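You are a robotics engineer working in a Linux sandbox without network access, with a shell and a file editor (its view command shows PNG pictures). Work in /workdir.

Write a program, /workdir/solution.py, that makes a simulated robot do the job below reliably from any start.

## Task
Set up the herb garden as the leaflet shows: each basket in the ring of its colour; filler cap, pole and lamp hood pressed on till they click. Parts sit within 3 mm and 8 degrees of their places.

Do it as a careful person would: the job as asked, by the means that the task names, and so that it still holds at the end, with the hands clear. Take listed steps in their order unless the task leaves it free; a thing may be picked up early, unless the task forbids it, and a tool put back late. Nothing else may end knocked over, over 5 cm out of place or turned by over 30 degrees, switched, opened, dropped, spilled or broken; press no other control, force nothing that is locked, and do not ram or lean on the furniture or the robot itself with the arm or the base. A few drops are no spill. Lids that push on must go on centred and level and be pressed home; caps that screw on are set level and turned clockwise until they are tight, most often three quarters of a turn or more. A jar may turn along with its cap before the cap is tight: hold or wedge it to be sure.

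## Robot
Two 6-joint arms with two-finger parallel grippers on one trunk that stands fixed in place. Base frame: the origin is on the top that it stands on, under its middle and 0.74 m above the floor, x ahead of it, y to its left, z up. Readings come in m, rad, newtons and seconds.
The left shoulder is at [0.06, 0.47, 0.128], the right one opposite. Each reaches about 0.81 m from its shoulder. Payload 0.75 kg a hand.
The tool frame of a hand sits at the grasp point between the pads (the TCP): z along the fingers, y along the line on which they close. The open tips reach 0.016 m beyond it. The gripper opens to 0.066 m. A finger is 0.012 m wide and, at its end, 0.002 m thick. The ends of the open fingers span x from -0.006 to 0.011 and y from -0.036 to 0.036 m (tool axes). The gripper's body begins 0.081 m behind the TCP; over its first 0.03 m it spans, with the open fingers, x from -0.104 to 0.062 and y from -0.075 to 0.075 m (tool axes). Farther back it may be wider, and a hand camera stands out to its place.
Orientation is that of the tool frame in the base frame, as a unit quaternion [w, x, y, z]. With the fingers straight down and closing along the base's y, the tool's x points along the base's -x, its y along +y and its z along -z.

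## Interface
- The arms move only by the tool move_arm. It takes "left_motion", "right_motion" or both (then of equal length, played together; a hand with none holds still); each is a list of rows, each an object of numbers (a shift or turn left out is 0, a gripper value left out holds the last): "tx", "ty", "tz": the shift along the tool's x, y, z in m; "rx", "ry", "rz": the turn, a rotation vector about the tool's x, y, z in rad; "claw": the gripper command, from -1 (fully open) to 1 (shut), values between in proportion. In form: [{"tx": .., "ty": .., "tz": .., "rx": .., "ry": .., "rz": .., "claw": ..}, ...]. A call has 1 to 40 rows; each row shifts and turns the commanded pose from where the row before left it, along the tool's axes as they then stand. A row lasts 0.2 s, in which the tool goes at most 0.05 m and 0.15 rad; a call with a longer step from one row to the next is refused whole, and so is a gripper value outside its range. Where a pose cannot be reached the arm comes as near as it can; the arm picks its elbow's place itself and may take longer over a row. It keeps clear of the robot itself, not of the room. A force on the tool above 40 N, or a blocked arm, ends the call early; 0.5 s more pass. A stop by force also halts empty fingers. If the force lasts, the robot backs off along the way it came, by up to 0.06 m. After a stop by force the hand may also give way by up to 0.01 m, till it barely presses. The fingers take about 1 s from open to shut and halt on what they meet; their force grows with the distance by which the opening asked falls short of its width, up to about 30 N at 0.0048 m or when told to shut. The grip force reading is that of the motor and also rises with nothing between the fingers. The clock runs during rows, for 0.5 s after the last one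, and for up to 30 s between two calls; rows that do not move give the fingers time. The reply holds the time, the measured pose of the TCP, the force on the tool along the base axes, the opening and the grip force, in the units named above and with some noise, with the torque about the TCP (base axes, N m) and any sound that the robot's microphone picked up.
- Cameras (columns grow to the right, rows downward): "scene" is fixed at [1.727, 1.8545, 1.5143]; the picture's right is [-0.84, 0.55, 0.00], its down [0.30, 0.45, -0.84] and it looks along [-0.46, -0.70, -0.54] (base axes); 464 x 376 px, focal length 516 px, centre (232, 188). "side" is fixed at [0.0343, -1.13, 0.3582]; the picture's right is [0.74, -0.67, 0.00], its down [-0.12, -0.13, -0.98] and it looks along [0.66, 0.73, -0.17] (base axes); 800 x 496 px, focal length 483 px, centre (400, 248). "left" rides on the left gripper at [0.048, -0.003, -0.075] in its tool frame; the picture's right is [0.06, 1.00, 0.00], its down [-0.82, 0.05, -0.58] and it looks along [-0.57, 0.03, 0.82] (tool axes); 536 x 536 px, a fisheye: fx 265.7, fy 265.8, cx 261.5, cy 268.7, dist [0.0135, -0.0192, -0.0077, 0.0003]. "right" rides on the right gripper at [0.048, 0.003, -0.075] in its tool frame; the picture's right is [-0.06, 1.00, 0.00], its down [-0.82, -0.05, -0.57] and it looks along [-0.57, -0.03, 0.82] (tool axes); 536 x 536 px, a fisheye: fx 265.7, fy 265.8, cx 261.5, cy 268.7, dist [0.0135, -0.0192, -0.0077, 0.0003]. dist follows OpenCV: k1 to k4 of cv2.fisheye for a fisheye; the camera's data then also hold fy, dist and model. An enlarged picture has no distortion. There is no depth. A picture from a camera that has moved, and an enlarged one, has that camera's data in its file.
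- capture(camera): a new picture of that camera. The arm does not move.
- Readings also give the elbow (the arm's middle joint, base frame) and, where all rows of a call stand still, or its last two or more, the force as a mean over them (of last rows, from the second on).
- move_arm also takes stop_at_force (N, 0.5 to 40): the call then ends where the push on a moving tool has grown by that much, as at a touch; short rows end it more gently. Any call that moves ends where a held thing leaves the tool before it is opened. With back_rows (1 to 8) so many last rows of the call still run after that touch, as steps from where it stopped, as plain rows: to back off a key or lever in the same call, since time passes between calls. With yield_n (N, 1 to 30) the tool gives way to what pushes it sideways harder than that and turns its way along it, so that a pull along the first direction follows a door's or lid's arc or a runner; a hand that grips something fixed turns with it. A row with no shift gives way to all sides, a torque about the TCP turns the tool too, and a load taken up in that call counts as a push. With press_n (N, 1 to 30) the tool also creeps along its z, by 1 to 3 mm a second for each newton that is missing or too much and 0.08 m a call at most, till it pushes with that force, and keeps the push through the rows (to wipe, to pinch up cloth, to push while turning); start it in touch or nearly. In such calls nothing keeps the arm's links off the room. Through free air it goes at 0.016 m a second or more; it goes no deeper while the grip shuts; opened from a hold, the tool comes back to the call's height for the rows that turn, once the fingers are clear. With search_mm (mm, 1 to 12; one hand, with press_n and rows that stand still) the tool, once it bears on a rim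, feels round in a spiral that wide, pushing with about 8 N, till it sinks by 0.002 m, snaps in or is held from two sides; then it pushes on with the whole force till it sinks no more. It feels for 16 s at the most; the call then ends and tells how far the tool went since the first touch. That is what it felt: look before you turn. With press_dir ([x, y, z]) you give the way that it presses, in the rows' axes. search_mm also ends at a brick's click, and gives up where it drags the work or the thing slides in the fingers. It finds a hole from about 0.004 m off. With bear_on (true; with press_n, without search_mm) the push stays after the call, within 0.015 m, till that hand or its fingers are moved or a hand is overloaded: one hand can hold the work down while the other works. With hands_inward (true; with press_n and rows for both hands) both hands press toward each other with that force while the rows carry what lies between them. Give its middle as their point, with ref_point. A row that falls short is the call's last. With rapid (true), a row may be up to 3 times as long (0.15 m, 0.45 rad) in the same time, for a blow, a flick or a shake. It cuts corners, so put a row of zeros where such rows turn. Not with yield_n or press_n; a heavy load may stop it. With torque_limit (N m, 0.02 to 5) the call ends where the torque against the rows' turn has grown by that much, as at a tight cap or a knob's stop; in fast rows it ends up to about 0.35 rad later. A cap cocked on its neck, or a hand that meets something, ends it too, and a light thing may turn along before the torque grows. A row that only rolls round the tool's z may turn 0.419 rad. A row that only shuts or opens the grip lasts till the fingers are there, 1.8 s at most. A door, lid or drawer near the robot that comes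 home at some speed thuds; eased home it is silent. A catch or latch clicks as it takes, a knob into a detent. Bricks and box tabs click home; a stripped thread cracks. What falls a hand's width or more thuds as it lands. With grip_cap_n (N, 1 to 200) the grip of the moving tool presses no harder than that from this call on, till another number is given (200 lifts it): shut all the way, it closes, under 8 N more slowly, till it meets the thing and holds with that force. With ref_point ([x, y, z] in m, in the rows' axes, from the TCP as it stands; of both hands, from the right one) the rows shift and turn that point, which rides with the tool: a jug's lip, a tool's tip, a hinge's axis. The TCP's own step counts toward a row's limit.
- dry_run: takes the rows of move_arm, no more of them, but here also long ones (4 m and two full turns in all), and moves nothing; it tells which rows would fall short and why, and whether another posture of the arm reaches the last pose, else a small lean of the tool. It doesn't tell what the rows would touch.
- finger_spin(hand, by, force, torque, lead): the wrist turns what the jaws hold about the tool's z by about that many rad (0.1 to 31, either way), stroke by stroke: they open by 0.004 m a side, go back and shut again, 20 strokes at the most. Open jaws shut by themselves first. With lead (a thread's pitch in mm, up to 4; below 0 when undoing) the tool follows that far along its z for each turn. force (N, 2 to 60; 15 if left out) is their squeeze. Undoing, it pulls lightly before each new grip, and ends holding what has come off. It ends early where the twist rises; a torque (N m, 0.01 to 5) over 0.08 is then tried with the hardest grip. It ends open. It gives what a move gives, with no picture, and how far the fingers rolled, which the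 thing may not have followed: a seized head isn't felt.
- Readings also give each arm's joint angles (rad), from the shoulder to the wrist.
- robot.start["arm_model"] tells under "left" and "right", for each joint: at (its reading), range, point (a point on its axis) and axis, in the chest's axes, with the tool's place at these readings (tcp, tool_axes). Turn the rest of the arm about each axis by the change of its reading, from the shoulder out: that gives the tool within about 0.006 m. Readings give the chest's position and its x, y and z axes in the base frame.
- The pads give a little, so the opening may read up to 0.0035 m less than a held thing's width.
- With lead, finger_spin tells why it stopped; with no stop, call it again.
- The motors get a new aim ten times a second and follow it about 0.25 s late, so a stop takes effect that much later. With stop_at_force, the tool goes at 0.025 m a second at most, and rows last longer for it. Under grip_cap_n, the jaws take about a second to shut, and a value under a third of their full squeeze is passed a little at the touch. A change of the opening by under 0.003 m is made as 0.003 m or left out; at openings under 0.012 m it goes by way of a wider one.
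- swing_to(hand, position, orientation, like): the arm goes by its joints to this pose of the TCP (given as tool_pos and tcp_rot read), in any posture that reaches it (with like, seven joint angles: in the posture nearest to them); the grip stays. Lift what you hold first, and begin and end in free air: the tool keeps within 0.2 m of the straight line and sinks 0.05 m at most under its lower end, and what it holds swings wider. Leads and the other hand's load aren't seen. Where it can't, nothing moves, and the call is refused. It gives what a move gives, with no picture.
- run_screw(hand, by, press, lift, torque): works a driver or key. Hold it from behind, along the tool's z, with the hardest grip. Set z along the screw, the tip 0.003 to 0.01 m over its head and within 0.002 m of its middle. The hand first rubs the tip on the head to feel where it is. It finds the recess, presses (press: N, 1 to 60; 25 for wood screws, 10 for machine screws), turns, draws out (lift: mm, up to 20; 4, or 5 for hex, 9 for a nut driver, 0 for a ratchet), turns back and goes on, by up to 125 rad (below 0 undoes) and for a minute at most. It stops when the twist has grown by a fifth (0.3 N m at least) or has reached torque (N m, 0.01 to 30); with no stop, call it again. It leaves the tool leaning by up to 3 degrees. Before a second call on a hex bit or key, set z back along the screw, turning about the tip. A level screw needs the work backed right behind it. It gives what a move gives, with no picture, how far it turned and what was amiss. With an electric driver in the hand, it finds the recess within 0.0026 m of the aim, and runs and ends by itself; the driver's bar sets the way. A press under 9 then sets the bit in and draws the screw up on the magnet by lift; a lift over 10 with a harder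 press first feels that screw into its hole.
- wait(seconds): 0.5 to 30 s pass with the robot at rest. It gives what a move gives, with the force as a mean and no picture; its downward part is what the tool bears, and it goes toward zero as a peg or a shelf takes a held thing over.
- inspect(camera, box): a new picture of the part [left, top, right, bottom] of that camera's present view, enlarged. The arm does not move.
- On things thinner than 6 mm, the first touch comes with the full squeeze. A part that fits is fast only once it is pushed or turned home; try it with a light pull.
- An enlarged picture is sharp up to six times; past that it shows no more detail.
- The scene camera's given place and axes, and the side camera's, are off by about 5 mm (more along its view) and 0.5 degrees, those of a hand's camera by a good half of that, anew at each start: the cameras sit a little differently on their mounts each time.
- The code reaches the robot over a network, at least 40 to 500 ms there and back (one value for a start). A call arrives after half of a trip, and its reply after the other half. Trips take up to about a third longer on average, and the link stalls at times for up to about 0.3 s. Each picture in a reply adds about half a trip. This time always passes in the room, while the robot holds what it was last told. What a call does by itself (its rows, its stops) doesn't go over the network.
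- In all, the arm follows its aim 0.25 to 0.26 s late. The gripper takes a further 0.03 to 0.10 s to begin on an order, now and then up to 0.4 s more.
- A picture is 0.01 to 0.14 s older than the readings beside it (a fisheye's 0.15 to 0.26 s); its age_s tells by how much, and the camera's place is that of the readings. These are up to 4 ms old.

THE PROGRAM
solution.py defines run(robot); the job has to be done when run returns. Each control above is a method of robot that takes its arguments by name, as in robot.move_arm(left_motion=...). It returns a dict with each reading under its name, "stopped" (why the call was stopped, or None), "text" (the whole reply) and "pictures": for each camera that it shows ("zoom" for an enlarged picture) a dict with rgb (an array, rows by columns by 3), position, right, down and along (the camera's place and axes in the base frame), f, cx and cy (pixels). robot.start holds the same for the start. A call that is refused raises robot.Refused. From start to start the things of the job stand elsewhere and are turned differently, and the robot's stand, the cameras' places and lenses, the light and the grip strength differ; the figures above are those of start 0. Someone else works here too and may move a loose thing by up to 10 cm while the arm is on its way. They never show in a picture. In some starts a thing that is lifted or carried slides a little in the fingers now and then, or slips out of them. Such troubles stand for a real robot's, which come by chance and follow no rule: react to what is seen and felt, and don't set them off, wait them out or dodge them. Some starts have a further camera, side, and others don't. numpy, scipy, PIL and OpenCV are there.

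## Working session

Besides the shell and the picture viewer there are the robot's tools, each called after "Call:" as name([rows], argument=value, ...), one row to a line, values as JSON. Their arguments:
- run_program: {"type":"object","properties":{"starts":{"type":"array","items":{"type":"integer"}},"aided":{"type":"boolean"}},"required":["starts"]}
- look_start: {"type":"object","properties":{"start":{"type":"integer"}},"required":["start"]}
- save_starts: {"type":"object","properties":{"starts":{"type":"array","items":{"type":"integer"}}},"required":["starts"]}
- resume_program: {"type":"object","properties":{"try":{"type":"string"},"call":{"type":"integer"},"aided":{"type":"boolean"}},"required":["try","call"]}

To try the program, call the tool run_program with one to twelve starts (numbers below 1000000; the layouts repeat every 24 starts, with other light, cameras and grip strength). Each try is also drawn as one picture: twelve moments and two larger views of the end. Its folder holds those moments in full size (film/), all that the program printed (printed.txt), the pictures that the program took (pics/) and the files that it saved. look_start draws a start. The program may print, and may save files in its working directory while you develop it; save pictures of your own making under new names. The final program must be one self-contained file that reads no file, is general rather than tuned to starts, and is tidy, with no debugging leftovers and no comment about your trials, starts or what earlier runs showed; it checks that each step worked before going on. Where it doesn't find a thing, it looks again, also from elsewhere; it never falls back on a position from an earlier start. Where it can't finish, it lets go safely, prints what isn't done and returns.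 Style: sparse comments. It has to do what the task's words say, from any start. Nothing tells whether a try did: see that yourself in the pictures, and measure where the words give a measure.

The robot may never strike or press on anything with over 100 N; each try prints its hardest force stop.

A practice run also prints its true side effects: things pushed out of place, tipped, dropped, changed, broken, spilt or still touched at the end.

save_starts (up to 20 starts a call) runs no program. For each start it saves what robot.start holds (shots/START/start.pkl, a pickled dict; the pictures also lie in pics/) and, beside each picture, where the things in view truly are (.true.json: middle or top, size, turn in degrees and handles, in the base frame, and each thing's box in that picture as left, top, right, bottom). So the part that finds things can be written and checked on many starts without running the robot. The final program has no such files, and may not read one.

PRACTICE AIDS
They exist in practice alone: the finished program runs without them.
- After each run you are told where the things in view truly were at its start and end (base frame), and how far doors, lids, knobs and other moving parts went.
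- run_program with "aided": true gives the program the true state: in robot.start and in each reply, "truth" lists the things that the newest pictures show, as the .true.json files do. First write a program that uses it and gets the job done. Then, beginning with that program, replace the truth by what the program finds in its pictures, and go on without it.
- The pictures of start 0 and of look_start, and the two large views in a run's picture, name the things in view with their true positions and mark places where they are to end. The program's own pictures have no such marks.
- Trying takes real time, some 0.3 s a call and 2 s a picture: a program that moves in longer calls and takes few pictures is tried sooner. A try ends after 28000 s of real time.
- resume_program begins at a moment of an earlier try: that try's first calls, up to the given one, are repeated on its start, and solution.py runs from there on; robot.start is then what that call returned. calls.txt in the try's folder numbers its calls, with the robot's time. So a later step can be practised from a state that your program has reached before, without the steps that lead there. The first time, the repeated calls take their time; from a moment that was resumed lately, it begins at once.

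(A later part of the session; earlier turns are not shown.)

```bash
cd /workdir && cat src/p1_geom.py src/p2_vision.py
```

```text
"""Sets up the herb garden: pump, deck, baskets, cones, domes, filler cap, pole, hood.

The hand cameras do all the finding. Parts are located by fitting their outlines,
and the same fits calibrate both arms. Poses are 4x4 matrices, in metres.
"""
import copy
import itertools

import cv2
import numpy as np
from scipy.spatial.transform import Rotation

PI = np.pi
EX, EY, EZ = np.eye(3)


# ---------------------------------------------------------------- poses

def turn(axis, angle):
    angle = np.asarray(angle, float)
    i, j = (axis + 1) % 3, (axis + 2) % 3
    T = np.zeros(angle.shape + (4, 4)) + np.eye(4)
    T[..., i, i] = T[..., j, j] = np.cos(angle)
    T[..., j, i] = np.sin(angle)
    T[..., i, j] = -np.sin(angle)
    return T


def shift(*p):
    p = np.asarray(p if len(p) == 3 else p[0], float)
    T = np.zeros(p.shape[:-1] + (4, 4)) + np.eye(4)
    T[..., :3, 3] = p
    return T


def flat(x, y, z, yaw=0.0):
    return shift(x, y, z) @ turn(2, yaw)


def twist(v):
    v = np.asarray(v, float)
    T = shift(v[..., :3])
    T[..., :3, :3] = Rotation.from_rotvec(v[..., 3:].reshape(-1, 3).copy()).as_matrix().reshape(T.shape[:-2] + (3, 3))
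    return T


def untwist(T):
    w = Rotation.from_matrix(T[..., :3, :3].reshape(-1, 3, 3)).as_rotvec()
    return np.concatenate([T[..., :3, 3], w.reshape(T.shape[:-2] + (3,))], -1)


def blend(A, B, f):
    return A @ twist(f * untwist(inv(A) @ B))


inv = np.linalg.inv
norm = np.linalg.norm


def apply(T, P):
    return np.asarray(P, float) @ np.swapaxes(T[..., :3, :3], -1, -2) + (T[..., None, :3, 3] if T.ndim > 2 else T[:3, 3])


def unit(v):
    return v / (norm(v, axis=-1, keepdims=True) + 1e-12)


def wrap(a):
    return (a + PI) % (2 * PI) - PI


def yaw_of(T):
    return np.arctan2(T[1, 0] - T[0, 1], T[0, 0] + T[1, 1])


def lean_of(T):
    return np.arccos(np.clip(T[2, 2], -1, 1))


def levelled(T, z=None):
    return flat(T[0, 3], T[1, 3], T[2, 3] if z is None else z, yaw_of(T))


def raised(T, dz):
    return shift(0, 0, dz) @ T


def pointing(heading, tilt=0.0):
    """Fingers down, their tips swung out by tilt toward the heading."""
    return turn(2, heading) @ turn(1, PI - tilt)


# ---------------------------------------------------------------- arm geometry

UPPER, FORE, HAND, CRANK = 0.3059, 0.3, 0.1998, 0.196
SIDE = {"left": -1, "right": 1}
SHOULDER = {"left": np.array([0.06, 0.47, 0.128]), "right": np.array([0.06, -0.47, 0.128])}
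LOWEST = np.array([-3.0, -1.75, 0.30, -2.9, 0.15, -2.95])
HIGHEST = np.array([3.0, 1.19, 3.0, 2.9, 2.15, 2.95])


def forward(side, q):
    s = SIDE[side]
    a, b, c, d, e, f = np.moveaxis(q, -1, 0)
    return (shift(SHOULDER[side]) @ turn(2, s * a) @ turn(1, b + CRANK) @ shift(0, 0, UPPER) @ turn(1, c - CRANK)
            @ shift(0, 0, FORE) @ turn(2, s * d) @ turn(1, e) @ turn(2, s * f) @ shift(0, 0, HAND))


def backward(side, T):
    """Joint angles for a tool pose; out of reach, the arm is stretched toward it."""
    s = SIDE[side]
    w = T[:3, 3] - HAND * T[:3, 2] - SHOULDER[side]
    d = min(norm(w), UPPER + FORE - 1e-6)
    heading, slope = np.arctan2(w[1], w[0]), np.arctan2(np.hypot(w[0], w[1]), w[2])
    b = slope - np.arccos((UPPER ** 2 + d * d - FORE ** 2) / (2 * UPPER * d)) - CRANK
    c = slope + np.arccos((FORE ** 2 + d * d - UPPER ** 2) / (2 * FORE * d)) - b
    M = inv(turn(2, heading) @ turn(1, b + c)) @ T
    return np.array([s * heading, b, c, s * np.arctan2(M[1, 2], M[0, 2]),
                     np.arccos(np.clip(M[2, 2], -1, 1)), s * np.arctan2(M[2, 1], -M[2, 0])])


def levers(q):
    """Horizontal spans of the upper arm, the forearm and the hand."""
    b, c, d, e = (q[..., i] for i in (1, 2, 3, 4))
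    hand = np.sin(b + c) * np.cos(e) + np.cos(b + c) * np.sin(e) * np.cos(d)
    return UPPER * np.sin(b + CRANK), FORE * np.sin(b + c), HAND * hand


# ---------------------------------------------------------------- edge fitting

ANY = ZERO = np.zeros(3)
BRIGHT = np.ones(3) / 3
PALE = np.array([-1.0, 0.0, 1.0])
WHITE = np.array([-0.3, 0.2, 0.9])


def edges(points, along, outward, tint):
    """Edge samples: place, direction, outer side and the colour weights that are higher inside."""
    return np.stack([np.broadcast_to(a, np.shape(points)) for a in (points, along, outward, tint)], 1).astype(float)


def line(a, b, outward, tint, n, trim=0.06):
    a, b = np.array(a, float), np.array(b, float)
    return edges(a + np.linspace(trim, 1 - trim, n)[:, None] * (b - a), unit(b - a), outward, tint)


def circle(centre, radius, tint, n, out=1):
    a = 2 * PI * (np.arange(n) + 0.5) / n
    d = np.stack([np.cos(a), np.sin(a), 0 * a], 1)
    return edges(centre + radius * d, np.cross(EZ, d), out * d, tint)


def frame(centre, half_x, half_y, tint, n, out=1):
    sides = [(s * EX * half_x, EY * half_y) for s in (-1, 1)] + [(s * EY * half_y, EX * half_x) for s in (-1, 1)]
    return np.concatenate([line(centre + c - u, centre + c + u, out * unit(c), tint, n, 0.15) for c, u in sides])


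def lathe(*profile, n=40):
    a = 2 * PI * np.arange(n) / n
    return np.concatenate([np.stack([r * np.cos(a), r * np.sin(a), z + 0 * a], 1) for r, z in profile])


def block(half_x, y0, y1, z0, z1, corner=0.0, bevel=0.0):
    """A box with rounded upright corners and rounded top and bottom edges."""
    arc = np.linspace(0, PI / 2, 5)
    return np.unique([(sx * (half_x - corner + (corner - bevel * (1 - np.cos(b))) * np.cos(a)),
                       y + sy * (-corner + (corner - bevel * (1 - np.cos(b))) * np.sin(a)),
                       z - sz * bevel * (1 - np.sin(b)))
                      for sx in (-1, 1) for sy, y in ((-1, y0), (1, y1)) for sz, z in ((-1, z0), (1, z1))
                      for a in arc for b in arc], axis=0)


def rim(solid, eye):
    """The corners of a convex solid's outline from the eye, and the outward normals between them."""
    d = unit(solid - eye)
    axis = unit(d.min(0) + d.max(0))
    u = unit(np.cross(axis, EX if abs(axis[0]) < 0.8 else EY))
    xy = np.stack([d @ u, d @ np.cross(axis, u)], 1) / np.maximum(d @ axis, 0.05)[:, None]
    a = solid[cv2.convexHull(xy.astype(np.float32), returnPoints=False)[:, 0]]
    n = unit(np.cross(np.roll(a, -1, 0) - a, a - eye))
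    return a, n * -np.sign((n @ d.mean(0)).sum())


def outline(solids, eye, tint, n):
    """The outer contour of several convex solids."""
    rims = [rim(s, eye) for s in solids]
    spans = [norm(unit(np.roll(a, -1, 0) - eye) - unit(a - eye), axis=1) for a, _ in rims]
    step = sum(s.sum() for s in spans) / n
    out = []
    for k, ((a, normal), span) in enumerate(zip(rims, spans)):
        at, ends = np.arange(step / 2, span.sum(), step), np.cumsum(span)
        i = np.minimum(np.searchsorted(ends, at), len(a) - 1)
        along = (np.roll(a, -1, 0) - a)[i]
        points = a[i] + along * (1 - (ends[i] - at) / span[i])[:, None]
        free = np.ones(len(at), bool)
        for _, other in rims[:k] + rims[k + 1:]:
            free &= (unit(points - eye) @ other.T).max(-1) > 0.004
        out.append(edges(points, unit(along), normal[i], tint)[free])
    return np.concatenate(out)


class Shot:
    """A picture of a hand camera. Points are given in the camera's frame."""

    def __init__(self, picture):
        self.rgb = picture["rgb"].astype(np.float32)
        axes = np.array([picture["right"], picture["down"], picture["along"]]).T
        self.read = shift(picture["position"])
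        self.read[:3, :3] = Rotation.from_matrix(axes).as_matrix()
        self.dist = picture.get("dist")
        self.focal = np.array([picture["f"], picture.get("fy", picture["f"])])
        self.centre = np.array([picture["cx"], picture["cy"]])
        self.depth = np.zeros(self.rgb.shape[:2], np.float32)
        self.depth[5:-5, 5:-5] = 9

    def behind(self, solids):
        """The same shot, with what lies behind these convex solids blanked."""
        shot = copy.copy(self)
        shot.depth = self.depth.copy()
        for solid in solids:
            if unit(solid)[:, 2].min() > 0.05:
                a = rim(solid, ZERO)[0]
                ring = a[:, None] + np.arange(0, 1, 0.2)[:, None] * (np.roll(a, -1, 0) - a)[:, None]
                ring = [self.pixels(ring.reshape(-1, 3)).astype(np.int32)]
                mask = cv2.polylines(cv2.fillPoly(np.zeros(self.depth.shape, np.uint8), ring, 1), ring, True, 1, 4)
                np.minimum(shot.depth, norm(solid, axis=1).min(), out=shot.depth, where=mask > 0)
        return shot

    def pixels(self, P):
        if self.dist is None:
            return self.centre + self.focal * P[..., :2] / np.maximum(P[..., 2:], 1e-3)
        r = np.hypot(P[..., 0], P[..., 1]) + 1e-12
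        t = np.arctan2(r, P[..., 2])
        bend = 1 + sum(k * np.minimum(t * t, 1.5) ** (i + 1) for i, k in enumerate(self.dist))
        return self.centre + self.focal * P[..., :2] * (t * bend / r)[..., None]

    def sample(self, uv):
        grid = (uv.reshape(-1, uv.shape[-2], 2) - 0.5).astype(np.float32)
        parts = [cv2.remap(self.rgb, grid[i:i + 30000], None, cv2.INTER_LINEAR) for i in range(0, len(grid), 30000)]
        return np.concatenate(parts).reshape(uv.shape[:-1] + (3,))

    def shows(self, P, uv=None):
        u, v = np.moveaxis(np.clip(self.pixels(P) if uv is None else uv, 0, np.array(self.depth.shape[::-1]) - 1), -1, 0)
        distance = norm(P, axis=-1)
        return (distance < self.depth[v.astype(int), u.astype(int)]) & (P[..., 2] > 0.49 * distance)

    def normals(self, T, e):
        P = apply(T, e[:, 0])
        uv = self.pixels(P)
        along = unit(self.pixels(apply(T, e[:, 0] + 1e-4 * e[:, 1])) - uv)
        normal = along[..., ::-1] * [1, -1]
        outward = self.pixels(apply(T, e[:, 0] + 1e-4 * e[:, 2])) - uv
        return uv, along, normal * np.where((normal * outward).sum(-1, keepdims=True) < 0, -1, 1)

    def measure(self, T, e, span, faint=4.0):
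        """For each edge sample the strongest edge within span pixels across it."""
        uv, along, normal = self.normals(T, e)
        k = np.arange(-span - 2, span + 2.1, 0.5)
        at = uv[:, None] + k[:, None] * normal[:, None]
        s = sum(self.sample(at + a * along[:, None]) for a in (-1.5, -0.5, 0.5, 1.5)) / 4
        g = contrast((s[:, :-4] + s[:, 1:-3] - s[:, 3:-1] - s[:, 4:]) / 2, e[:, None, 3])
        k = k[3:-3]
        peak = (g[:, 1:-1] >= g[:, :-2]) & (g[:, 1:-1] > g[:, 2:]) & (g[:, 1:-1] > faint)
        i = np.argmax(np.sqrt(np.abs(g[:, 1:-1])) * peak * np.exp(-0.6 * (k / span) ** 2), 1)
        rows = np.arange(len(e))
        a, b, c = g[rows, i], g[rows, i + 1], g[rows, i + 2]
        off = k[i] + 0.25 * np.clip((a - c) / np.minimum(a - 2 * b + c, -1e-6), -1, 1)
        return uv + off[:, None] * normal, normal, peak[rows, i]


def contrast(step, tint):
    return np.where(tint.any(-1), (step * tint).sum(-1), norm(step, axis=-1) / 1.7)


class Fit:
    """Fits a model's edges to a shot, from a guess with the given covariance, in the model's frame."""

    def __init__(self, shot, model, guess, cov, spans=(5, 3, 2), start=None):
        self.T = guess if start is None else start
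        self.support = self.share = 0.0
        firm = inv(cov)
        nudges = twist(np.vstack([np.zeros(6), 1e-5 * np.eye(6)]))
        for span in spans:
            e = model(inv(self.T)[:3, 3])
            whole, e = len(e), e[shot.shows(apply(self.T, e[:, 0]))]
            if len(e) < 8:
                self.support = self.share = 0.0
                return
            found, normal, ok = shot.measure(self.T, e, span)
            for _ in range(4):
                r = ((shot.pixels(apply(self.T @ nudges, e[:, 0])) - found) * normal).sum(-1)
                r, J = r[0], (r[1:] - r[0]).T / 1e-5
                w = ok / (1 + (r / (0.3 * span)) ** 2) ** 2 / (0.5 * span) ** 2
                self.H, self.g = J.T @ (J * w[:, None]), J.T @ (w * r)
                step = -np.linalg.solve(self.H + firm, self.g - firm @ untwist(inv(self.T) @ guess))
                self.T, self.g = self.T @ twist(step), self.g + self.H @ step
            self.share = len(e) / whole
            self.support = np.mean(ok & (np.abs(r + J @ step) < 1.0))
            self.cov = inv(self.H + firm)


def scan(shot, model, poses, gap):
    """How well the model's edges show at each of many nearby poses."""
    e = model(inv(poses[len(poses) // 2])[:3, 3])
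    inner, outer = (apply(poses, e[:, 0] + s * gap * unit(e[:, 2])) for s in (-1, 1))
    uv = shot.pixels(inner)
    g = contrast(shot.sample(uv) - shot.sample(shot.pixels(outer)), e[:, 3])
    seen = shot.shows(inner, uv)
    return (np.clip(g / 25, -0.5, 1) * seen).sum(1) / (0.6 * seen.sum(1) + 0.4 * len(e))


def grid(*axes):
    return np.stack(np.meshgrid(*axes, indexing="ij"), -1).reshape(-1, len(axes))


def settle(shot, shape, guess, cov):
    """Fits a shape whose place may be well off the guess."""
    T, doubt = guess, np.sqrt(cov[0, 0] + cov[1, 1])
    for span, spans in ((min(3 * doubt, 0.04), (14, 9, 6, 4)), (min(3 * doubt, 0.009), (6, 4))):
        if span > 0.004:
            g = np.linspace(-span, span, 13)
            poses = T @ shift(grid(g, g, [0]))
            start = poses[scan(shot, shape.rough, poses, max(0.002, g[1] - g[0])).argmax()]
            T = Fit(shot, shape.rough, guess, cov, spans[doubt < 0.005:], start).T
    return Fit(shot, shape.edges, guess, cov, (4, 3, 2), T)


def spread(*sigmas):
    return np.diag(np.square(sigmas))


def carried(cov, T):
    """A pose covariance of frame A, seen in frame B = A @ T."""
    R, p = T[:3, :3], T[:3, 3]
    M = np.block([[R.T, R.T @ np.cross(np.eye(3), p).T], [np.zeros((3, 3)), R.T]])
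    return M @ cov @ M.T


# ---------------------------------------------------------------- calibration

SHOT_NOISE = spread(*[0.0003] * 3, *[0.0015] * 3)


class Survey:
    """Finds each arm's joint offsets, bending and camera mount from sightings of things at rest."""

    PER_ARM = [0.035, 0.02, 0.02, 0.07, 0.05, 0.05] + [0.0025] * 3 + [0.007] * 3 + [0.015] * 3 + [0.0015] * 3 + [0.003] * 2

    def __init__(self, mounts):
        self.mounts = mounts
        self.sigma = np.array(self.PER_ARM * 2)
        self.x = np.zeros(len(self.sigma))
        self.cov = np.diag(self.sigma ** 2)
        self.marks, self.sightings = [], []

    def own(self, side, x=None):
        n = len(self.PER_ARM)
        start = n * (side == "right")
        return (self.x if x is None else x)[..., start:start + n]

    def offsets(self, side, q, x=None):
        a = self.own(side, x)
        upper, fore, hand = levers(q)
        load = np.stack([0 * fore, upper + fore - 0.45, fore - 0.28, 0 * fore, hand, 0 * fore], -1)
        return a[..., :6] + a[..., [12, 12, 13, 13, 14, 14]] * load

    def footing(self, side, x=None):
        a = self.own(side, x)
        return shift(SHOULDER[side] + a[..., 15:18]) @ turn(0, a[..., 18]) @ turn(1, a[..., 19]) @ shift(-SHOULDER[side])

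    def tool(self, side, q, x=None):
        return self.footing(side, x) @ forward(side, q + self.offsets(side, q, x))

    def mount(self, side, x=None):
        return self.mounts[side] @ twist(self.own(side, x)[..., 6:12])

    def camera(self, shot):
        return self.tool(shot.side, shot.q) @ self.mount(shot.side)

    def joints(self, side, T):
        q = backward(side, inv(self.footing(side)) @ T)
        return q - self.offsets(side, q - self.offsets(side, q))

    def add_mark(self, T, reach=0.05, yaw=0.3):
        self.marks.append((len(self.x), T))
        self.sigma = np.r_[self.sigma, reach, reach, yaw]
        self.x = np.r_[self.x, 0, 0, 0]
        self.cov = np.pad(self.cov, (0, 3))
        self.cov[-3:, -3:] = spread(reach, reach, yaw)
        return len(self.marks) - 1

    def mark(self, mark, x=None):
        i, T = self.marks[mark]
        a = (self.x if x is None else x)[..., i:i + 3]
        return T @ shift(a * [1, 1, 0]) @ turn(2, a[..., 2])

    def view(self, side, q, mark, x):
        """A mark's pose in the camera's frame; mark None is the tool itself."""
        seen = np.eye(4) if mark is None else inv(self.tool(side, q, x)) @ self.mark(mark, x)
        return inv(self.mount(side, x)) @ seen

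    def linear(self, side, q, mark, T=None):
        used = self.own(side, np.arange(len(self.x)))
        if mark is not None:
            used = np.r_[used, self.marks[mark][0] + np.arange(3)]
        x = np.tile(self.x, (len(used) + 1, 1))
        x[1 + np.arange(len(used)), used] += 1e-6
        views = self.view(side, q, mark, x)
        r = untwist(inv(views[0] if T is None else T) @ views)
        return views[0], r[0], (r[1:] - r[0]).T / 1e-6, used

    def expect(self, shot, mark):
        T, _, J, used = self.linear(shot.side, shot.q, mark)
        return T, J @ self.cov[np.ix_(used, used)] @ J.T + carried(SHOT_NOISE, T)

    def add(self, shot, mark, fit):
        noise = carried(SHOT_NOISE, fit.T) * (0.05 if mark is None else 1)
        soften = inv(np.eye(6) + fit.H @ noise)
        self.sightings.append((shot.side, shot.q, mark, fit.T, soften @ fit.H, soften @ fit.g))
        for _ in range(3 if len(self.sightings) < 16 else 1):
            H, g = np.diag(self.sigma ** -2), self.x / self.sigma ** 2
            for side, q, seen, T, firm, pull in self.sightings:
                _, r, J, used = self.linear(side, q, seen, T)
                H[np.ix_(used, used)] += J.T @ firm @ J
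                g[used] += J.T @ (firm @ r + pull)
            self.cov = inv(H)
            self.x = self.x - self.cov @ g
```

```bash
cd /workdir && cat src/p3_models.py src/p4_arm.py
```

```text
# ---------------------------------------------------------------- the parts

TRAY = 0.004
HUES = {"green": (-0.6, 1, -0.4), "yellow": (0.5, 0.5, -1), "red": (1, -0.5, -0.5),
        "purple": (0.45, -1, 0.55), "blue": (-1, 0, 1)}
RINGS = {"green": (-0.09, -0.0283, 0), "yellow": (0, -0.0283, 0), "red": (0.09, -0.0283, 0),
         "purple": (-0.045, 0.0298, 0), "blue": (0.045, 0.0298, 0)}
FILLER = np.array([0.11, 0.034, 0])
SOCKET = np.array([0, 0.077, 0.075])


class Shape:
    """Convex solids give the outline, and details add further edges. turns is the symmetry; 0 means round."""

    def __init__(self, solids, tint, samples, details=(), turns=0, bulk=None, rest=TRAY):
        self.solids, self.tint, self.samples, self.turns, self.rest = solids, tint, samples, turns, rest
        self.details = list(details)
        self.bulk = bulk or solids
        self.size = max(norm(s[:, :2], axis=1).max() for s in solids)

    def edges(self, eye):
        contour = [outline(self.solids, eye, self.tint, self.samples)] if self.samples else []
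        return np.concatenate(contour + self.details)

    def rough(self, eye):
        return outline(self.solids, eye, self.tint, 64) if self.samples else self.edges(eye)[::5]


def basket_shape(colour):
    return Shape([lathe((0.02, 0.034), (0.02, 0.044)), lathe((0.0104, 0), (0.015, 0.034))], HUES[colour], 110,
                 [circle((0, 0, 0.044), 0.014, BRIGHT, 30, -1)])


def deck_shape():
    details = [circle(FILLER, 0.0097, ANY, 12)]
    for colour, at in RINGS.items():
        details += [circle(at, 0.0291, HUES[colour], 36), circle(at, 0.0153, HUES[colour], 18, -1)]
    return Shape([block(0.135, -0.0625, 0.0625, -0.004, 0), block(0.003, 0.012, 0.048, 0, 0.016)], ANY, 0, details, 1,
                 rest=TRAY + 0.012)


def hood_shape():
    slits = [line((s * 0.035, y + t * 0.001, 0.014), (s * 0.085, y + t * 0.001, 0.014), t * EY, -BRIGHT, 3, 0.15)
             for s in (-1, 1) for y in -0.07 + 0.008 * np.arange(-2, 3) for t in (-1, 1)]
    return Shape([block(0.1095, -0.1065, -0.0335, 0, 0.014, 0.004, 0.003), block(0.0145, -0.0115, 0.0115, 0, 0.03),
                  block(0.006, -0.095, -0.0115, 0.002, 0.028)], WHITE, 200, slits, 1)


def tank_shape():
    socket = block(0.0165, 0.0645, 0.0895, 0, 0.075)
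    walls = [block(0.135, y - 0.002, y + 0.002, 0, 0.075) for y in (-0.0605, 0.0605)]
    ends = [block(0.002, -0.0625, 0.0625, 0, 0.075) + x * EX for x in (-0.133, 0.133)]
    details = [frame(SOCKET, 0.0125, 0.0085, -BRIGHT, 5), frame(0.075 * EZ, 0.1318, 0.0593, BRIGHT, 14, -1),
               frame(0.011 * EZ, 0.0265, 0.0205, BRIGHT, 5), frame(0.011 * EZ, 0.0245, 0.0185, BRIGHT, 5, -1)]
    return Shape([block(0.135, -0.0625, 0.0625, 0, 0.075, 0.007), socket], WHITE, 200, details, 1,
                 walls + ends + [socket], rest=0)


def pole_shape():
    tenon = np.concatenate([block(0.008, -0.005, 0.005, 0.137, 0.159), block(0.006, -0.003, 0.003, 0.159, 0.162)])
    return Shape([block(0.011, -0.007, 0.007, 0, 0.137), tenon], ANY, 160, turns=2)


TANK, DECK, HOOD, POLE = tank_shape(), deck_shape(), hood_shape(), pole_shape()
BASKETS = {colour: basket_shape(colour) for colour in HUES}
PUMP = Shape([block(0.022, -0.016, 0.016, 0, 0.03, 0.0025, 0.0025), lathe((0.004, 0.03), (0.004, 0.042), n=12)],
             -BRIGHT, 100, turns=2)
CONE = Shape([lathe((0.007, 0), (0.0105, 0.034), (0.0105, 0.05))], -BRIGHT, 90)
DOME = Shape([lathe((0.023, 0), (0.023, 0.0245), (0.0155, 0.0325), (0.006, 0.0342))], 1.5 * PALE, 90)
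CAP = Shape([lathe((0.014, 0.008), (0.014, 0.02), (0.012, 0.022))], WHITE, 80)


def finger_edges(gap):
    e = []
    for s in (-1, 1):
        y = s * gap / 2
        e += [line((-0.0015, y, 0.0154), (-0.0124, y, -0.05), (-1, -s, 0), -BRIGHT, 24, 0.03),
              line((-0.0015, y, 0.0154), (0.0083, y, 0.0154), (0, -s, 1), -BRIGHT, 10, 0.15),
              line((0.0083, y + s * 0.0018, 0.0154), (0.0174, y + s * 0.0105, -0.02), (1, s, 0), -BRIGHT, 20, 0.05)]
    return np.concatenate(e)


def finger_solids(gap):
    blade = [(-0.0015, 0, 0.0154), (0.0083, 0, 0.0154), (0.0083, 0.002, 0.0154), (-0.0015, 0.002, 0.0154),
             (-0.014, 0, -0.06), (-0.014, 0.02, -0.06), (0.025, 0, -0.05), (0.025, 0.019, -0.05)]
    knuckle = [(x, y, z) for x, z in ((0.023, -0.04), (0.031, -0.048), (0.031, -0.06), (-0.005, -0.075))
               for y in (0, 0.024)]
    return [(np.array(p) + [0, gap / 2, 0]) * [1, s, 1] for s in (-1, 1) for p in (blade, knuckle)]


def search(shot, camera, shape, centre, half, z, yaws=None):
    """Likely level poses of a shape within a rectangle, best first."""
    step = min(0.008, max(0.003, shape.size / 10))
    if yaws is None:
        yaws = np.arange(0, 2 * PI / shape.turns, min(0.4, 1.8 * step / shape.size)) if shape.turns else [0]
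    cells = np.c_[grid(*[step * np.arange(-5, 6)] * 2), np.zeros(121)]
    found = []
    for tile in grid(*[11 * step * (np.arange(n) - (n - 1) / 2) for n in np.ceil(2 * np.array(half) / (11 * step))]):
        at = cells + np.r_[centre[:2] + tile, z]
        if not shot.shows(apply(inv(camera), at + shape.solids[0].mean(0)[2] * EZ)).any():
            continue
        for yaw in yaws:
            poses = shift(at) @ turn(2, yaw if shape.turns else np.arctan2(*(at - camera[:3, 3])[:, 1::-1].T))
            score = scan(shot, shape.rough, inv(camera) @ poses, 0.8 * step)
            found.append((score.max(), poses[score.argmax()]))
    best = []
    for score, T in sorted(found, key=lambda f: -f[0]):
        if score > 0.2 and not any(alike(shape, T, other, 3 * step) for _, other in best):
            best.append((score, T))
    return best


def alike(shape, A, B, tolerance):
    twisted = abs(wrap(shape.turns * (yaw_of(A) - yaw_of(B)))) / max(shape.turns, 1)
    return norm((A - B)[:3, 3]) < tolerance and twisted * shape.size < tolerance


# ---------------------------------------------------------------- moving an arm

OPEN = 0.066
FRICTION = np.array([4.7, 11.5, 10.0, 4.0, 3.3, 6.0]) / 1000


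def sag(q):
    upper, fore, hand = levers(q)
    outer = fore + 0.4 * hand
    return np.array([0, 0.047 * upper + 0.035 * outer, 0.031 * outer, 0, 0.035 * hand, 0])


def eased(n):
    return (1 - np.cos(PI * np.arange(1, n + 1) / n)) / 2


def row_of(step):
    return dict(zip(("tx", "ty", "tz", "rx", "ry", "rz"), map(float, step)))


class Setback(Exception):
    """A step did not work out."""


class Arm:
    """Moves the true tool pose. The command leads each soft joint by its sag and its friction."""

    def __init__(self, robot, side, survey):
        self.robot, self.side, self.survey = robot, side, survey
        self.aim = None
        self.bias, self.way = np.zeros(6), np.zeros(6)
        self.clicks = 0
        self.hear(robot.start)

    def hear(self, reply):
        q = np.array(reply[self.side + "_joint angles"])[[0, 1, 3, 4, 5, 6]]
        P = forward(self.side, q + np.vstack([np.zeros(6), 1e-6 * np.eye(6)]))[:, :3, 3]
        J = (P[1:] - P[0]).T / 1e-6
        self.q = q + J.T @ np.linalg.solve(J @ J.T + 0.04 * np.eye(3), reply[self.side + "_tool_pos"] - P[0])
        self.gap = reply[self.side + "_finger_gap"]
        self.clicks += "click" in reply["text"].lower()
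        self.stopped = reply.get("stopped")

    @property
    def pose(self):
        return self.survey.tool(self.side, self.q)

    def joints(self, T):
        return self.survey.joints(self.side, T)

    def send(self, rows, **options):
        self.hear(self.robot.move_arm(**{self.side + "_motion": rows}, **options))
        if self.stopped:
            self.aim = None

    def sync(self):
        """Gives an absolute command, so that the rows start from a known pose."""
        q = self.q - sag(self.q) - self.bias
        T = forward(self.side, q)
        x, y, z, w = Rotation.from_matrix(T[:3, :3]).as_quat().tolist()
        self.hear(self.robot.swing_to(hand=self.side, position=T[:3, 3].tolist(), orientation=[w, x, y, z],
                                      like=np.insert(q, 2, 0).tolist()))
        self.aim, self.way = T, np.zeros(6)

    def follow(self, path, gap=None, free=True, **options):
        """Leads the joints through a list of readings, a row for each."""
        if self.aim is None:
            self.sync()
        start, q, aim, command = self.q, self.q, self.aim, backward(self.side, self.aim)
        rows = []
        for goal in path:
            moves = np.abs(goal - q) > 0.0007
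            self.way = np.where(moves, np.sign(goal - q), self.way)
            q = np.where(moves, goal, q)
            command = np.where(moves, q - sag(q) - self.bias + FRICTION * self.way, command)
            end = forward(self.side, command)
            step = untwist(inv(aim) @ end)
            for left in range(int(max(norm(step[:3]) / 0.049, norm(step[3:]) / 0.148)) + 1, 0, -1):
                step = untwist(inv(aim) @ end) / left
                rows.append(row_of(step))
                aim = aim @ twist(step)
        if gap is not None:
            rows[0]["claw"] = float(1 - 2 * gap / OPEN)
        self.aim = aim
        for i in range(0, len(rows), 40):
            self.send(rows[i:i + 40], **options)
            if self.stopped:
                return
        if free:
            slid = (np.abs(self.q - start) > 0.002) & (np.sign(self.q - start) == self.way)
            self.bias += 0.5 * slid * np.clip(self.q - q, -0.01, 0.01)

    def glide(self, T, speed=0.12, **options):
        """A straight line."""
        start = self.pose
        d = untwist(inv(start) @ T)
        n = int(max(norm(d[:3]) / speed, norm(d[3:]) / 0.4) / 0.2) + 2
        self.follow([self.joints(start @ twist(f * d)) for f in eased(n)], **options)

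    def sweep(self, T, **options):
        """Joint by joint, through free air."""
        goal = self.joints(T)
        path = forward(self.side, self.q + np.linspace(0, 1, 9)[:, None] * (goal - self.q))
        d = untwist(inv(path[:-1]) @ path[1:])
        n = int(max(norm(d[:, :3], axis=1).sum() / 0.03, norm(d[:, 3:], axis=1).sum() / 0.095)) + 2
        self.follow([self.q + f * (goal - self.q) for f in eased(n)], **options)

    def grip(self, gap, **options):
        self.send([{"claw": float(1 - 2 * gap / OPEN)}], **options)

    def rest(self, seconds=0.5):
        self.hear(self.robot.wait(seconds=seconds))

    def look(self):
        self.rest()
        shot = Shot(self.robot.capture(camera=self.side)["pictures"][self.side])
        shot.side, shot.q, shot.gap = self.side, self.q, self.gap
        return shot


def mount_of(start, side):
    w, x, y, z = start[side + "_tcp_rot"]
    tool = shift(start[side + "_tool_pos"])
    tool[:3, :3] = Rotation.from_quat([x, y, z, w]).as_matrix()
    return inv(tool) @ Shot(start["pictures"][side]).read
```

```bash
cd /workdir && cat build.py dev.py off.py t_det.py; cat /tmp/a.py; ls src; cat src/x_survey.py 2>/dev/null || cat x_survey.py
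```

```text
import glob,sys
parts=[open(f).read() for f in sorted(glob.glob('/workdir/src/p*.py'))]
open('/workdir/lib.py','w').write(''.join(parts))
extra=''.join(open(f).read() for f in sys.argv[1:])
open('/workdir/solution.py','w').write(''.join(parts)+extra)


# ---------------------------------------------------------------- development harness
import pickle as _pickle, os as _os, time as _time, traceback as _tb, json as _json
np.set_printoptions(linewidth=200, suppress=True, precision=4)


_out = []
_print = print


def dbg(*a):
    _out.append("%4d " % (len(LOG.log) - 1) + " ".join(str(x.round(4)) if isinstance(x, np.ndarray) else "%.4g" % x if isinstance(x, float) else str(x) for x in a))
    if ECHO:
        _print(_out[-1])


ECHO = False


def _strip(r):
    r = dict(r)
    if r.get("pictures"):
        r["pictures"] = {k: {a: (cv2.imencode(".png", b)[1] if a == "rgb" and b.ndim == 3 else b) for a, b in p.items()}
                         for k, p in r["pictures"].items() if k in ("left", "right", "zoom")}
    r.pop("arm_model", None)
    return r


def _dress(r):
    r = dict(r)
    if r.get("pictures"):
        r["pictures"] = {k: {a: (cv2.imdecode(b, 1) if a == "rgb" else b) for a, b in p.items()} for k, p in r["pictures"].items()}
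    return r


class EndOfLog(BaseException):
    pass


class Logged:
    """Logs every call; replays an older log first."""
        pass

    def __init__(self, robot, old=None, upto=None):
        self.live, self.old = robot, (old or [])[:None if upto is None else upto + 1]
        if robot is not None:
            self.Refused = robot.Refused
        self.log = [self.old[0] if old else ("start", {}, _strip(robot.start))]
        self.start = _dress(self.log[0][2])
        self.last = self.start

    def __getattr__(self, name):
        def call(**kw):
            n = len(self.log)
            if n < len(self.old):
                entry = self.old[n]
                if entry[0] != name:
                    print("REPLAY DIVERGED at", n, entry[0], name)
                    raise EndOfLog()
            elif self.live is None:
                raise EndOfLog()
            else:
                try:
                    entry = (name, kw, _strip(getattr(self.live, name)(**kw)))
                except self.Refused as e:
                    entry = (name, kw, str(e))
            self.log.append(entry)
            if isinstance(entry[2], str):
                dbg("REFUSED", name, entry[2])
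                raise self.Refused(entry[2])
            r = entry[2]
            extra = [l for l in r["text"].split("\n") if l.strip() and not l.startswith(("left_", "right_", "clock", "chest", "truth", "left joints allow", "right joints allow"))]
            if name not in ("capture", "inspect") and (extra or r.get("stopped")):
                dbg(name, r.get("stopped"), " | ".join(extra)[:400])
            if "clock" in r:
                self.last = r
            return _dress(r)
        return call


_main = run


def run(robot):
    global LOG
    LOG = Logged(robot, *((_pickle.load(open(RESUME[0], "rb")), RESUME[1]) if RESUME else ()))
    t0 = _time.process_time()
    try:
        _main(LOG)
    except Exception:
        print(_tb.format_exc()[-600:])
        dbg(_tb.format_exc())
    finally:
        print("cpu", round(_time.process_time() - t0), "calls", len(LOG.log))
        open("dbg.txt", "w").write("\n".join(_out) + "\n")
        _pickle.dump(LOG.log, open("log.pkl", "wb"))


RESUME = None
from lib import *
import pickle,json,glob
from PIL import Image
np.set_printoptions(linewidth=200,suppress=True)
def show(ims,cols,out='/tmp/m.png'):
    h=max(i.shape[0] for i in ims);w=max(i.shape[1] for i in ims);rows=-(-len(ims)//cols)
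    m=np.zeros((rows*h,cols*w,3),np.uint8)
    for k,i in enumerate(ims): m[k//cols*h:k//cols*h+i.shape[0],k%cols*w:k%cols*w+i.shape[1]]=i
    cv2.imwrite(out,m[...,::-1])
def load(run): return pickle.load(open(f'/workdir/runs/{run}/log.pkl','rb'))
def rpose(r,h):
    q=r[h+'_tcp_rot'];T=shift(r[h+'_tool_pos']);T[:3,:3]=Rotation.from_quat([*q[1:],q[0]]).as_matrix();return T
def mounts(s):
    st=pickle.load(open(f'/workdir/shots/{s%24}/start.pkl','rb'))
    return {h:inv(rpose(st,h))@Shot(st['pictures'][h]).read for h in SIDE}
def mkshot(pic,h,sv,gap=.066):
    s=Shot(pic);s.side=h;s.q=backward(h,s.read@inv(sv.mounts[h]));s.gap=gap
    s.blockers=[apply(inv(sv.mount(h)),f) for f in finger_solids(gap)];return s
def pic(path):
    c=json.load(open(path+'.json'));c={k:np.array(v) if isinstance(v,list) else v for k,v in c.items()};c['rgb']=np.array(Image.open(path+'.png').convert('RGB'));return c
def draw(sh,T,e,scale=1,im=None,col=(255,0,255),all=False,gamma=1):
    if im is None: im=cv2.resize((255*(np.clip(sh.rgb,0,255)/255)**gamma).astype(np.uint8),None,fx=scale,fy=scale,interpolation=cv2.INTER_CUBIC)
    if callable(e): e=e(inv(T)[:3,3])
    P=apply(T,e[:,0] if e.ndim==3 else e)
    if not all: P=P[sh.shows(P)]
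    for u in sh.pixels(P)*scale:
        if abs(u).max()<5000: cv2.circle(im,(int(u[0]*16-8),int(u[1]*16-8)),14,col,-1,cv2.LINE_AA,4)
    return im
def rect(sh,T,w,h,res,step=.01,gamma=1):
    "plane z=0 of T (camera frame)"
    A,B=np.meshgrid(np.arange(-w/2,w/2,res)+res/2,np.arange(h/2,-h/2,-res)-res/2)
    im=(255*(np.clip(sh.sample(sh.pixels(apply(T,np.stack([A,B,0*A],-1)))),0,255)/255)**gamma).astype(np.uint8)
    H,W=im.shape[:2]
    for k in range(-40,41):
        if not step: break
        x=int(round(W/2+k*step/res));y=int(round(H/2+k*step/res));col=(255,0,0) if k%5==0 else (0,255,255)
        if 0<=x<W: im[::6,x]=col
        if 0<=y<H: im[y,::6]=col
    return im
def logshots(run,sv=None):
    L=pickle.load(open(f'/workdir/runs/{run}/log.pkl','rb'))
    def dress(p): return {a:(cv2.imdecode(b,1) if a=='rgb' else b) for a,b in p.items()}
    st=dict(L[0][2]);st['pictures']={k:dress(p) for k,p in st['pictures'].items()}
    if sv is None: sv=Survey({h:mount_of(st,h) for h in SIDE})
    class R: start=st
    arms={h:Arm(R,h,sv) for h in SIDE};out=[]
    for n,(name,kw,r) in enumerate(L):
        if isinstance(r,str): continue
        if 'clock' in r:
            for a in arms.values(): a.hear(r)
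        if name in('capture','inspect'):
            h=kw['camera'];s=Shot(dress(r['pictures'][h if name=='capture' else 'zoom']));a=arms[h]
            s.side,s.q,s.gap,s.n,s.truth=h,a.q,a.gap,n,r.get('truth');s.other=arms['left' if h=='right' else 'right'].q
            out.append(s)
    return sv,out
def fing(s,sv): return s.behind([apply(inv(sv.mount(s.side)),f) for f in finger_solids(s.gap)])
def crop(sh,T,model,size=536,pad=20,span=3,gamma=1):
    "enlarged view of a fit: green ok, red off by >1px, blue no edge; picture turned upright"
    e=model(inv(T)[:3,3]);e=e[sh.shows(apply(T,e[:,0]))]
    if len(e)==0: return np.zeros((size,size,3),np.uint8)
    uv=sh.pixels(apply(T,e[:,0]));f,n,ok=sh.measure(T,e,span);r=((f-uv)*n).sum(1)
    c=(uv.min(0)+uv.max(0))/2;w=(uv.max(0)-uv.min(0)).max()+2*pad;k=size/w
    M=np.array([[-k,0,size/2+k*(c[0]-.5)-.5],[0,-k,size/2+k*(c[1]-.5)-.5]])
    im=cv2.warpAffine((255*(np.clip(sh.rgb,0,255)/255)**gamma).astype(np.uint8),M,(size,size),flags=cv2.INTER_CUBIC)
    for u,o,x in zip(uv,ok,r):
        p=size/2-k*(u-c)-.5;cv2.circle(im,(int(p[0]*16),int(p[1]*16)),22,(0,0,255) if not o else (0,255,0) if abs(x)<1 else (255,0,0),-1,cv2.LINE_AA,4)
    return im
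from off import *
import time,sys
def fingers(sv,s):
    T,cov=sv.expect(s,None);m=lambda eye:finger_edges(s.gap)
    P=T@shift(grid(*[np.linspace(-.006,.006,13)]*3));f=Fit(s,m,T,cov,(6,4,3,2),P[scan(s,m,P,.001).argmax()]);sv.add(s,None,f);return f
def sight(sv,s,mark,shape):
    s=fing(s,sv);T,cov=sv.expect(s,mark);return settle(s,shape,T,cov),T
def first(sv,s,shape,c,h):
    t0=time.time();b=search(fing(s,sv),sv.camera(s),shape,np.array(c),h,shape.rest);best=None
    for sc,T in b[:4]:
        m=sv.add_mark(T,.01,.1);f,_=sight(sv,s,m,shape)
        if best is None or f.support>best[0].support: best=f,m
    print('  first',np.round([x[0] for x in b[:4]],2),round(best[0].support,2),round(time.time()-t0,1));sv.add(s,best[1],best[0]);return best[1]
if __name__=='__main__':
  for k in map(int,sys.argv[1:]):
    sv,S=logshots(f'010_start{k}');print('start',k,np.round([fingers(sv,s).support for s in(S[0],S[6],S[5],S[10])],2))
    d=first(sv,S[0],DECK,(.42,-.22),(.1,.12));h=first(sv,S[6],HOOD,(.38,.42),(.1,.12));out=[]
    def go(L):
        out=[]
        for i,m,sh in L:
            f,T=sight(sv,S[i],m,sh);out.append('%.2f/%.2f/%.1f'%(f.support,f.share,norm((f.T-T)[:3,3])*1e3))
            if f.support>.5 and f.share>.3: sv.add(S[i],m,f)
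        print('  ',*out)
    go([(i,d,DECK) for i in(1,2,3,5)]+[(i,h,HOOD) for i in(8,7)])
    t=first(sv,S[10],TANK,(.5,.1),(.12,.12))
    go([(i,t,TANK) for i in(9,11,7,4,2)])
    tr={x['name']:x for s in S for x in s.truth}
    K=sv.mark(t)@shift(0,.0135,0);print('   tank',((K[:2,3]-tr['herb garden tank']['centre'][:2])*1e3).round(1),round(np.degrees(yaw_of(K))-tr['herb garden tank']['yaw'],1),'deck',((sv.mark(d)[:2,3]-tr['grow deck']['centre'][:2])*1e3).round(1))
    sv.found=(d,h,t);pickle.dump(sv,open(f'/tmp/sv{k}.pkl','wb'))
import sys;sys.path.insert(0,'/workdir')
from t_det import *
ims=[]
for k,i,w in((6,9,2),(6,10,2),(6,11,2),(5,11,2),(5,10,2),(5,7,1),(5,6,1),(2,8,1)):
    sv=pickle.load(open(f'/tmp/sv{k}.pkl','rb'));sv,S=logshots(f'010_start{k}',sv);sh=(DECK,HOOD,TANK)[w]
    f,T=sight(sv,S[i],sv.found[w],sh);ims.append(crop(fing(S[i],sv),f.T,sh.edges,500))
show(ims,4)
p1_geom.py
p2_vision.py
p3_models.py
p4_arm.py


def run(robot):
    survey = Survey({s: mount_of(robot.start, s) for s in SIDE})
    arms = {s: Arm(robot, s, survey) for s in SIDE}
    d = np.radians
    views = {"right": [(0.36, -0.36, 0.20, 20, 5), (0.33, -0.25, 0.17, -15, 30), (0.45, -0.27, 0.16, 75, 25), (0.50, -0.22, 0.19, 20, 12), (0.42, -0.08, 0.2, 60, 30), (0.36, -0.42, 0.22, 10, 10)],
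             "left": [(0.40, 0.42, 0.24, -8, 12), (0.50, 0.36, 0.21, 5, 15), (0.38, 0.32, 0.19, 35, 25), (0.40, 0.24, 0.20, -70, 30), (0.43, 0.14, 0.23, -40, 10), (0.48, 0.12, 0.17, -15, 25)]}
    for side in ("right", "left"):
        arm = arms[side]
        for x, y, z, h, t in views[side]:
            T = shift(x, y, z) @ pointing(d(h), d(t))
            arm.sweep(T)
            print(side, (untwist(inv(T) @ arm.pose) * 1e3).round(1), (arm.bias * 1e3).round(1))
            arm.look()
    if abs(robot.start["left_tool_pos"][1] - 0.164) < 0.001 and abs(robot.start["right_tool_pos"][0] - 0.3561) < 0.001:
        rng = np.random.default_rng(0)
        arm = arms["right"]
        arms["left"].sweep(shift(0.4, 0.4, 0.25) @ pointing(0, 0.2))
        for k in range(10):
            p = np.array([rng.uniform(0.42, 0.56), rng.uniform(-0.2, 0.0), 0.2])
            T = shift(p) @ pointing(np.arctan2(p[1] + 0.47, p[0] - 0.06) + rng.uniform(-0.3, 0.3), 0.7)
            arm.sweep(T)
            out = [(arm.pose - T)[:3, 3]]
            T = raised(T, -0.04)
            arm.glide(T); out.append((arm.pose - T)[:3, 3])
            arm.rest(); out.append((arm.pose - T)[:3, 3])
            arm.glide(T); out.append((arm.pose - T)[:3, 3])
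            T = shift(*rng.normal(0, 0.002, 2), 0) @ arm.pose
            arm.glide(T); out.append((arm.pose - T)[:3, 3])
            T = raised(arm.pose, -0.02)
            arm.glide(T, 0.03); out.append((arm.pose - T)[:3, 3])
            arm.rest(2); out.append((arm.pose - T)[:3, 3])
            print(" | ".join(str((o * 1e3).round(1)) for o in out), (arm.bias * 1e3).round(1))
        arm.sweep(shift(0.42, -0.05, 0.2) @ pointing(0, 0))
        arms["left"].sweep(shift(0.42, 0.17, 0.2) @ pointing(-PI / 2, 1.1))
        arms["left"].look()
        arm.sweep(shift(0.42, -0.05, 0.2) @ pointing(PI / 2, 0))
        arms["left"].look()
```

```bash
cd /workdir && sed -i 's/spans\[doubt < 0.005:\]/spans[int(doubt < 0.005):]/' src/p2_vision.py && python3 build.py && time python3 t_det.py 0 2 3 4 5 6 7 8 && python3 /tmp/a.py
```

```text
start 0 [1.   0.97 0.99 0.93]
  first [0.65 0.47 0.4  0.4 ] 0.99 0.9
  first [1.   0.74 0.61 0.56] 0.89 1.4
   1.00/1.00/7.6 1.00/0.96/1.6 1.00/0.71/0.8 1.00/0.92/1.2 0.87/0.93/1.8 0.99/0.73/0.7
  first [0.77 0.71 0.59 0.57] 0.86 1.4
   0.72/0.93/1.1 0.83/0.72/0.6 0.74/0.49/0.8 0.52/0.85/31.5 0.42/0.96/2.4
   tank [2.1 0.8] 0.3 deck [-0.2 -3.7]
start 2 [0.98 0.98 0.99 0.99]
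  first [0.86 0.45 0.44 0.43] 1.0 1.1
  first [1.   0.76 0.6  0.6 ] 0.9 1.5
   1.00/1.00/7.4 1.00/0.98/1.1 1.00/0.80/0.8 1.00/1.00/0.1 0.94/1.00/6.3 1.00/0.62/1.5
  first [0.86 0.78 0.63 0.61] 0.93 1.4
   0.57/0.88/1.4 0.79/0.70/0.6 0.56/0.51/1.2 0.58/0.94/11.3 0.45/0.81/0.1
   tank [ 7.9 -1.5] 0.2 deck [ 7.  -0.4]
start 3 [0.94 0.96 0.98 0.99]
  first [0.82 0.51 0.48 0.45] 0.99 1.0
  first [0.89 0.84 0.6  0.59] 0.82 1.5
   1.00/1.00/4.7 1.00/0.99/0.9 1.00/0.87/0.6 1.00/0.95/0.2 0.69/0.97/6.8 0.99/0.79/5.9
  first [0.64 0.61 0.55 0.53] 0.83 1.3
   0.78/0.90/2.4 0.75/0.76/0.6 0.78/0.56/1.1 0.50/0.88/19.8 0.61/0.87/19.6
   tank [10.3 11.8] 1.3 deck [ 1.6 -2.8]
start 4 [0.97 0.96 0.98 0.96]
  first [0.83 0.55 0.52 0.47] 1.0 1.0
  first [1.   0.82 0.63 0.57] 0.86 1.5
   1.00/1.00/10.8 1.00/0.98/1.7 1.00/0.88/0.4 1.00/0.98/0.9 0.76/0.84/4.6 0.99/0.71/4.8
  first [0.92 0.87 0.63 0.62] 0.8 1.3
   0.63/0.96/1.6 0.71/0.88/1.1 0.59/0.50/0.6 0.45/0.86/8.7 0.50/1.00/12.3
   tank [4.  1.7] 0.2 deck [ 0.8 -7.4]
start 5 [1.   0.98 0.99 0.99]
  first [0.66 0.44 0.43 0.42] 1.0 0.9
  first [0.96 0.82 0.56 0.55] 0.79 1.5
   1.00/1.00/4.7 1.00/0.95/1.0 1.00/0.68/0.6 1.00/0.93/0.8 0.81/0.99/9.8 0.91/0.77/6.8
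  first [0.71 0.7  0.65 0.62] 0.82 1.4
   0.76/0.91/1.3 0.64/0.68/1.7 0.83/0.30/1.6 0.46/0.88/30.0 0.39/0.88/3.2
   tank [12.1 14.5] 2.0 deck [-9.5  4.1]
start 6 [0.96 0.98 0.97 0.98]
  first [0.81 0.53 0.47 0.47] 1.0 1.1
  first [0.96 0.79 0.54 0.53] 0.81 1.5
   1.00/1.00/4.1 1.00/0.93/1.3 1.00/0.66/0.5 0.99/0.88/0.3 0.77/1.00/10.3 0.77/0.53/3.5
  first [0.87 0.82 0.59 0.58] 0.86 1.4
   0.62/0.81/0.9 0.78/0.71/0.4 0.77/0.38/2.5 0.48/0.81/17.8 0.53/1.00/21.2
   tank [8.5 6.7] -0.0 deck [ 2.8 -4.9]
start 7 [1.   1.   1.   0.99]
  first [0.84 0.46 0.45 0.44] 1.0 1.0
  first [0.95 0.82 0.59 0.54] 0.93 1.5
   1.00/1.00/7.3 1.00/0.95/2.0 1.00/0.67/0.7 1.00/0.99/1.0 0.80/1.00/3.6 1.00/0.64/3.6
  first [0.84 0.8  0.67 0.62] 0.84 1.4
   0.66/0.83/1.2 0.77/0.75/0.7 0.75/0.41/1.3 0.55/0.94/14.2 0.46/0.77/0.5
   tank [1.  0.6] -0.3 deck [1.5 0.8]
start 8 [0.95 1.   0.99 0.99]
  first [0.71 0.48 0.46 0.46] 0.99 0.9
  first [0.99 0.81 0.64 0.57] 0.98 1.5
   1.00/1.00/11.0 1.00/0.96/2.3 1.00/0.85/1.1 0.99/0.73/0.9 0.88/1.00/1.2 0.78/0.56/0.8
  first [0.83 0.76 0.69 0.67] 0.83 1.4
   0.60/0.89/0.7 0.73/0.79/0.4 0.46/0.43/1.1 0.59/0.93/14.3 0.48/1.00/1.6
   tank [-2.9 -4.9] -0.9 deck [-6.5 -4.3]
real	0m35.897s
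user	0m35.663s
sys	0m0.362s
```

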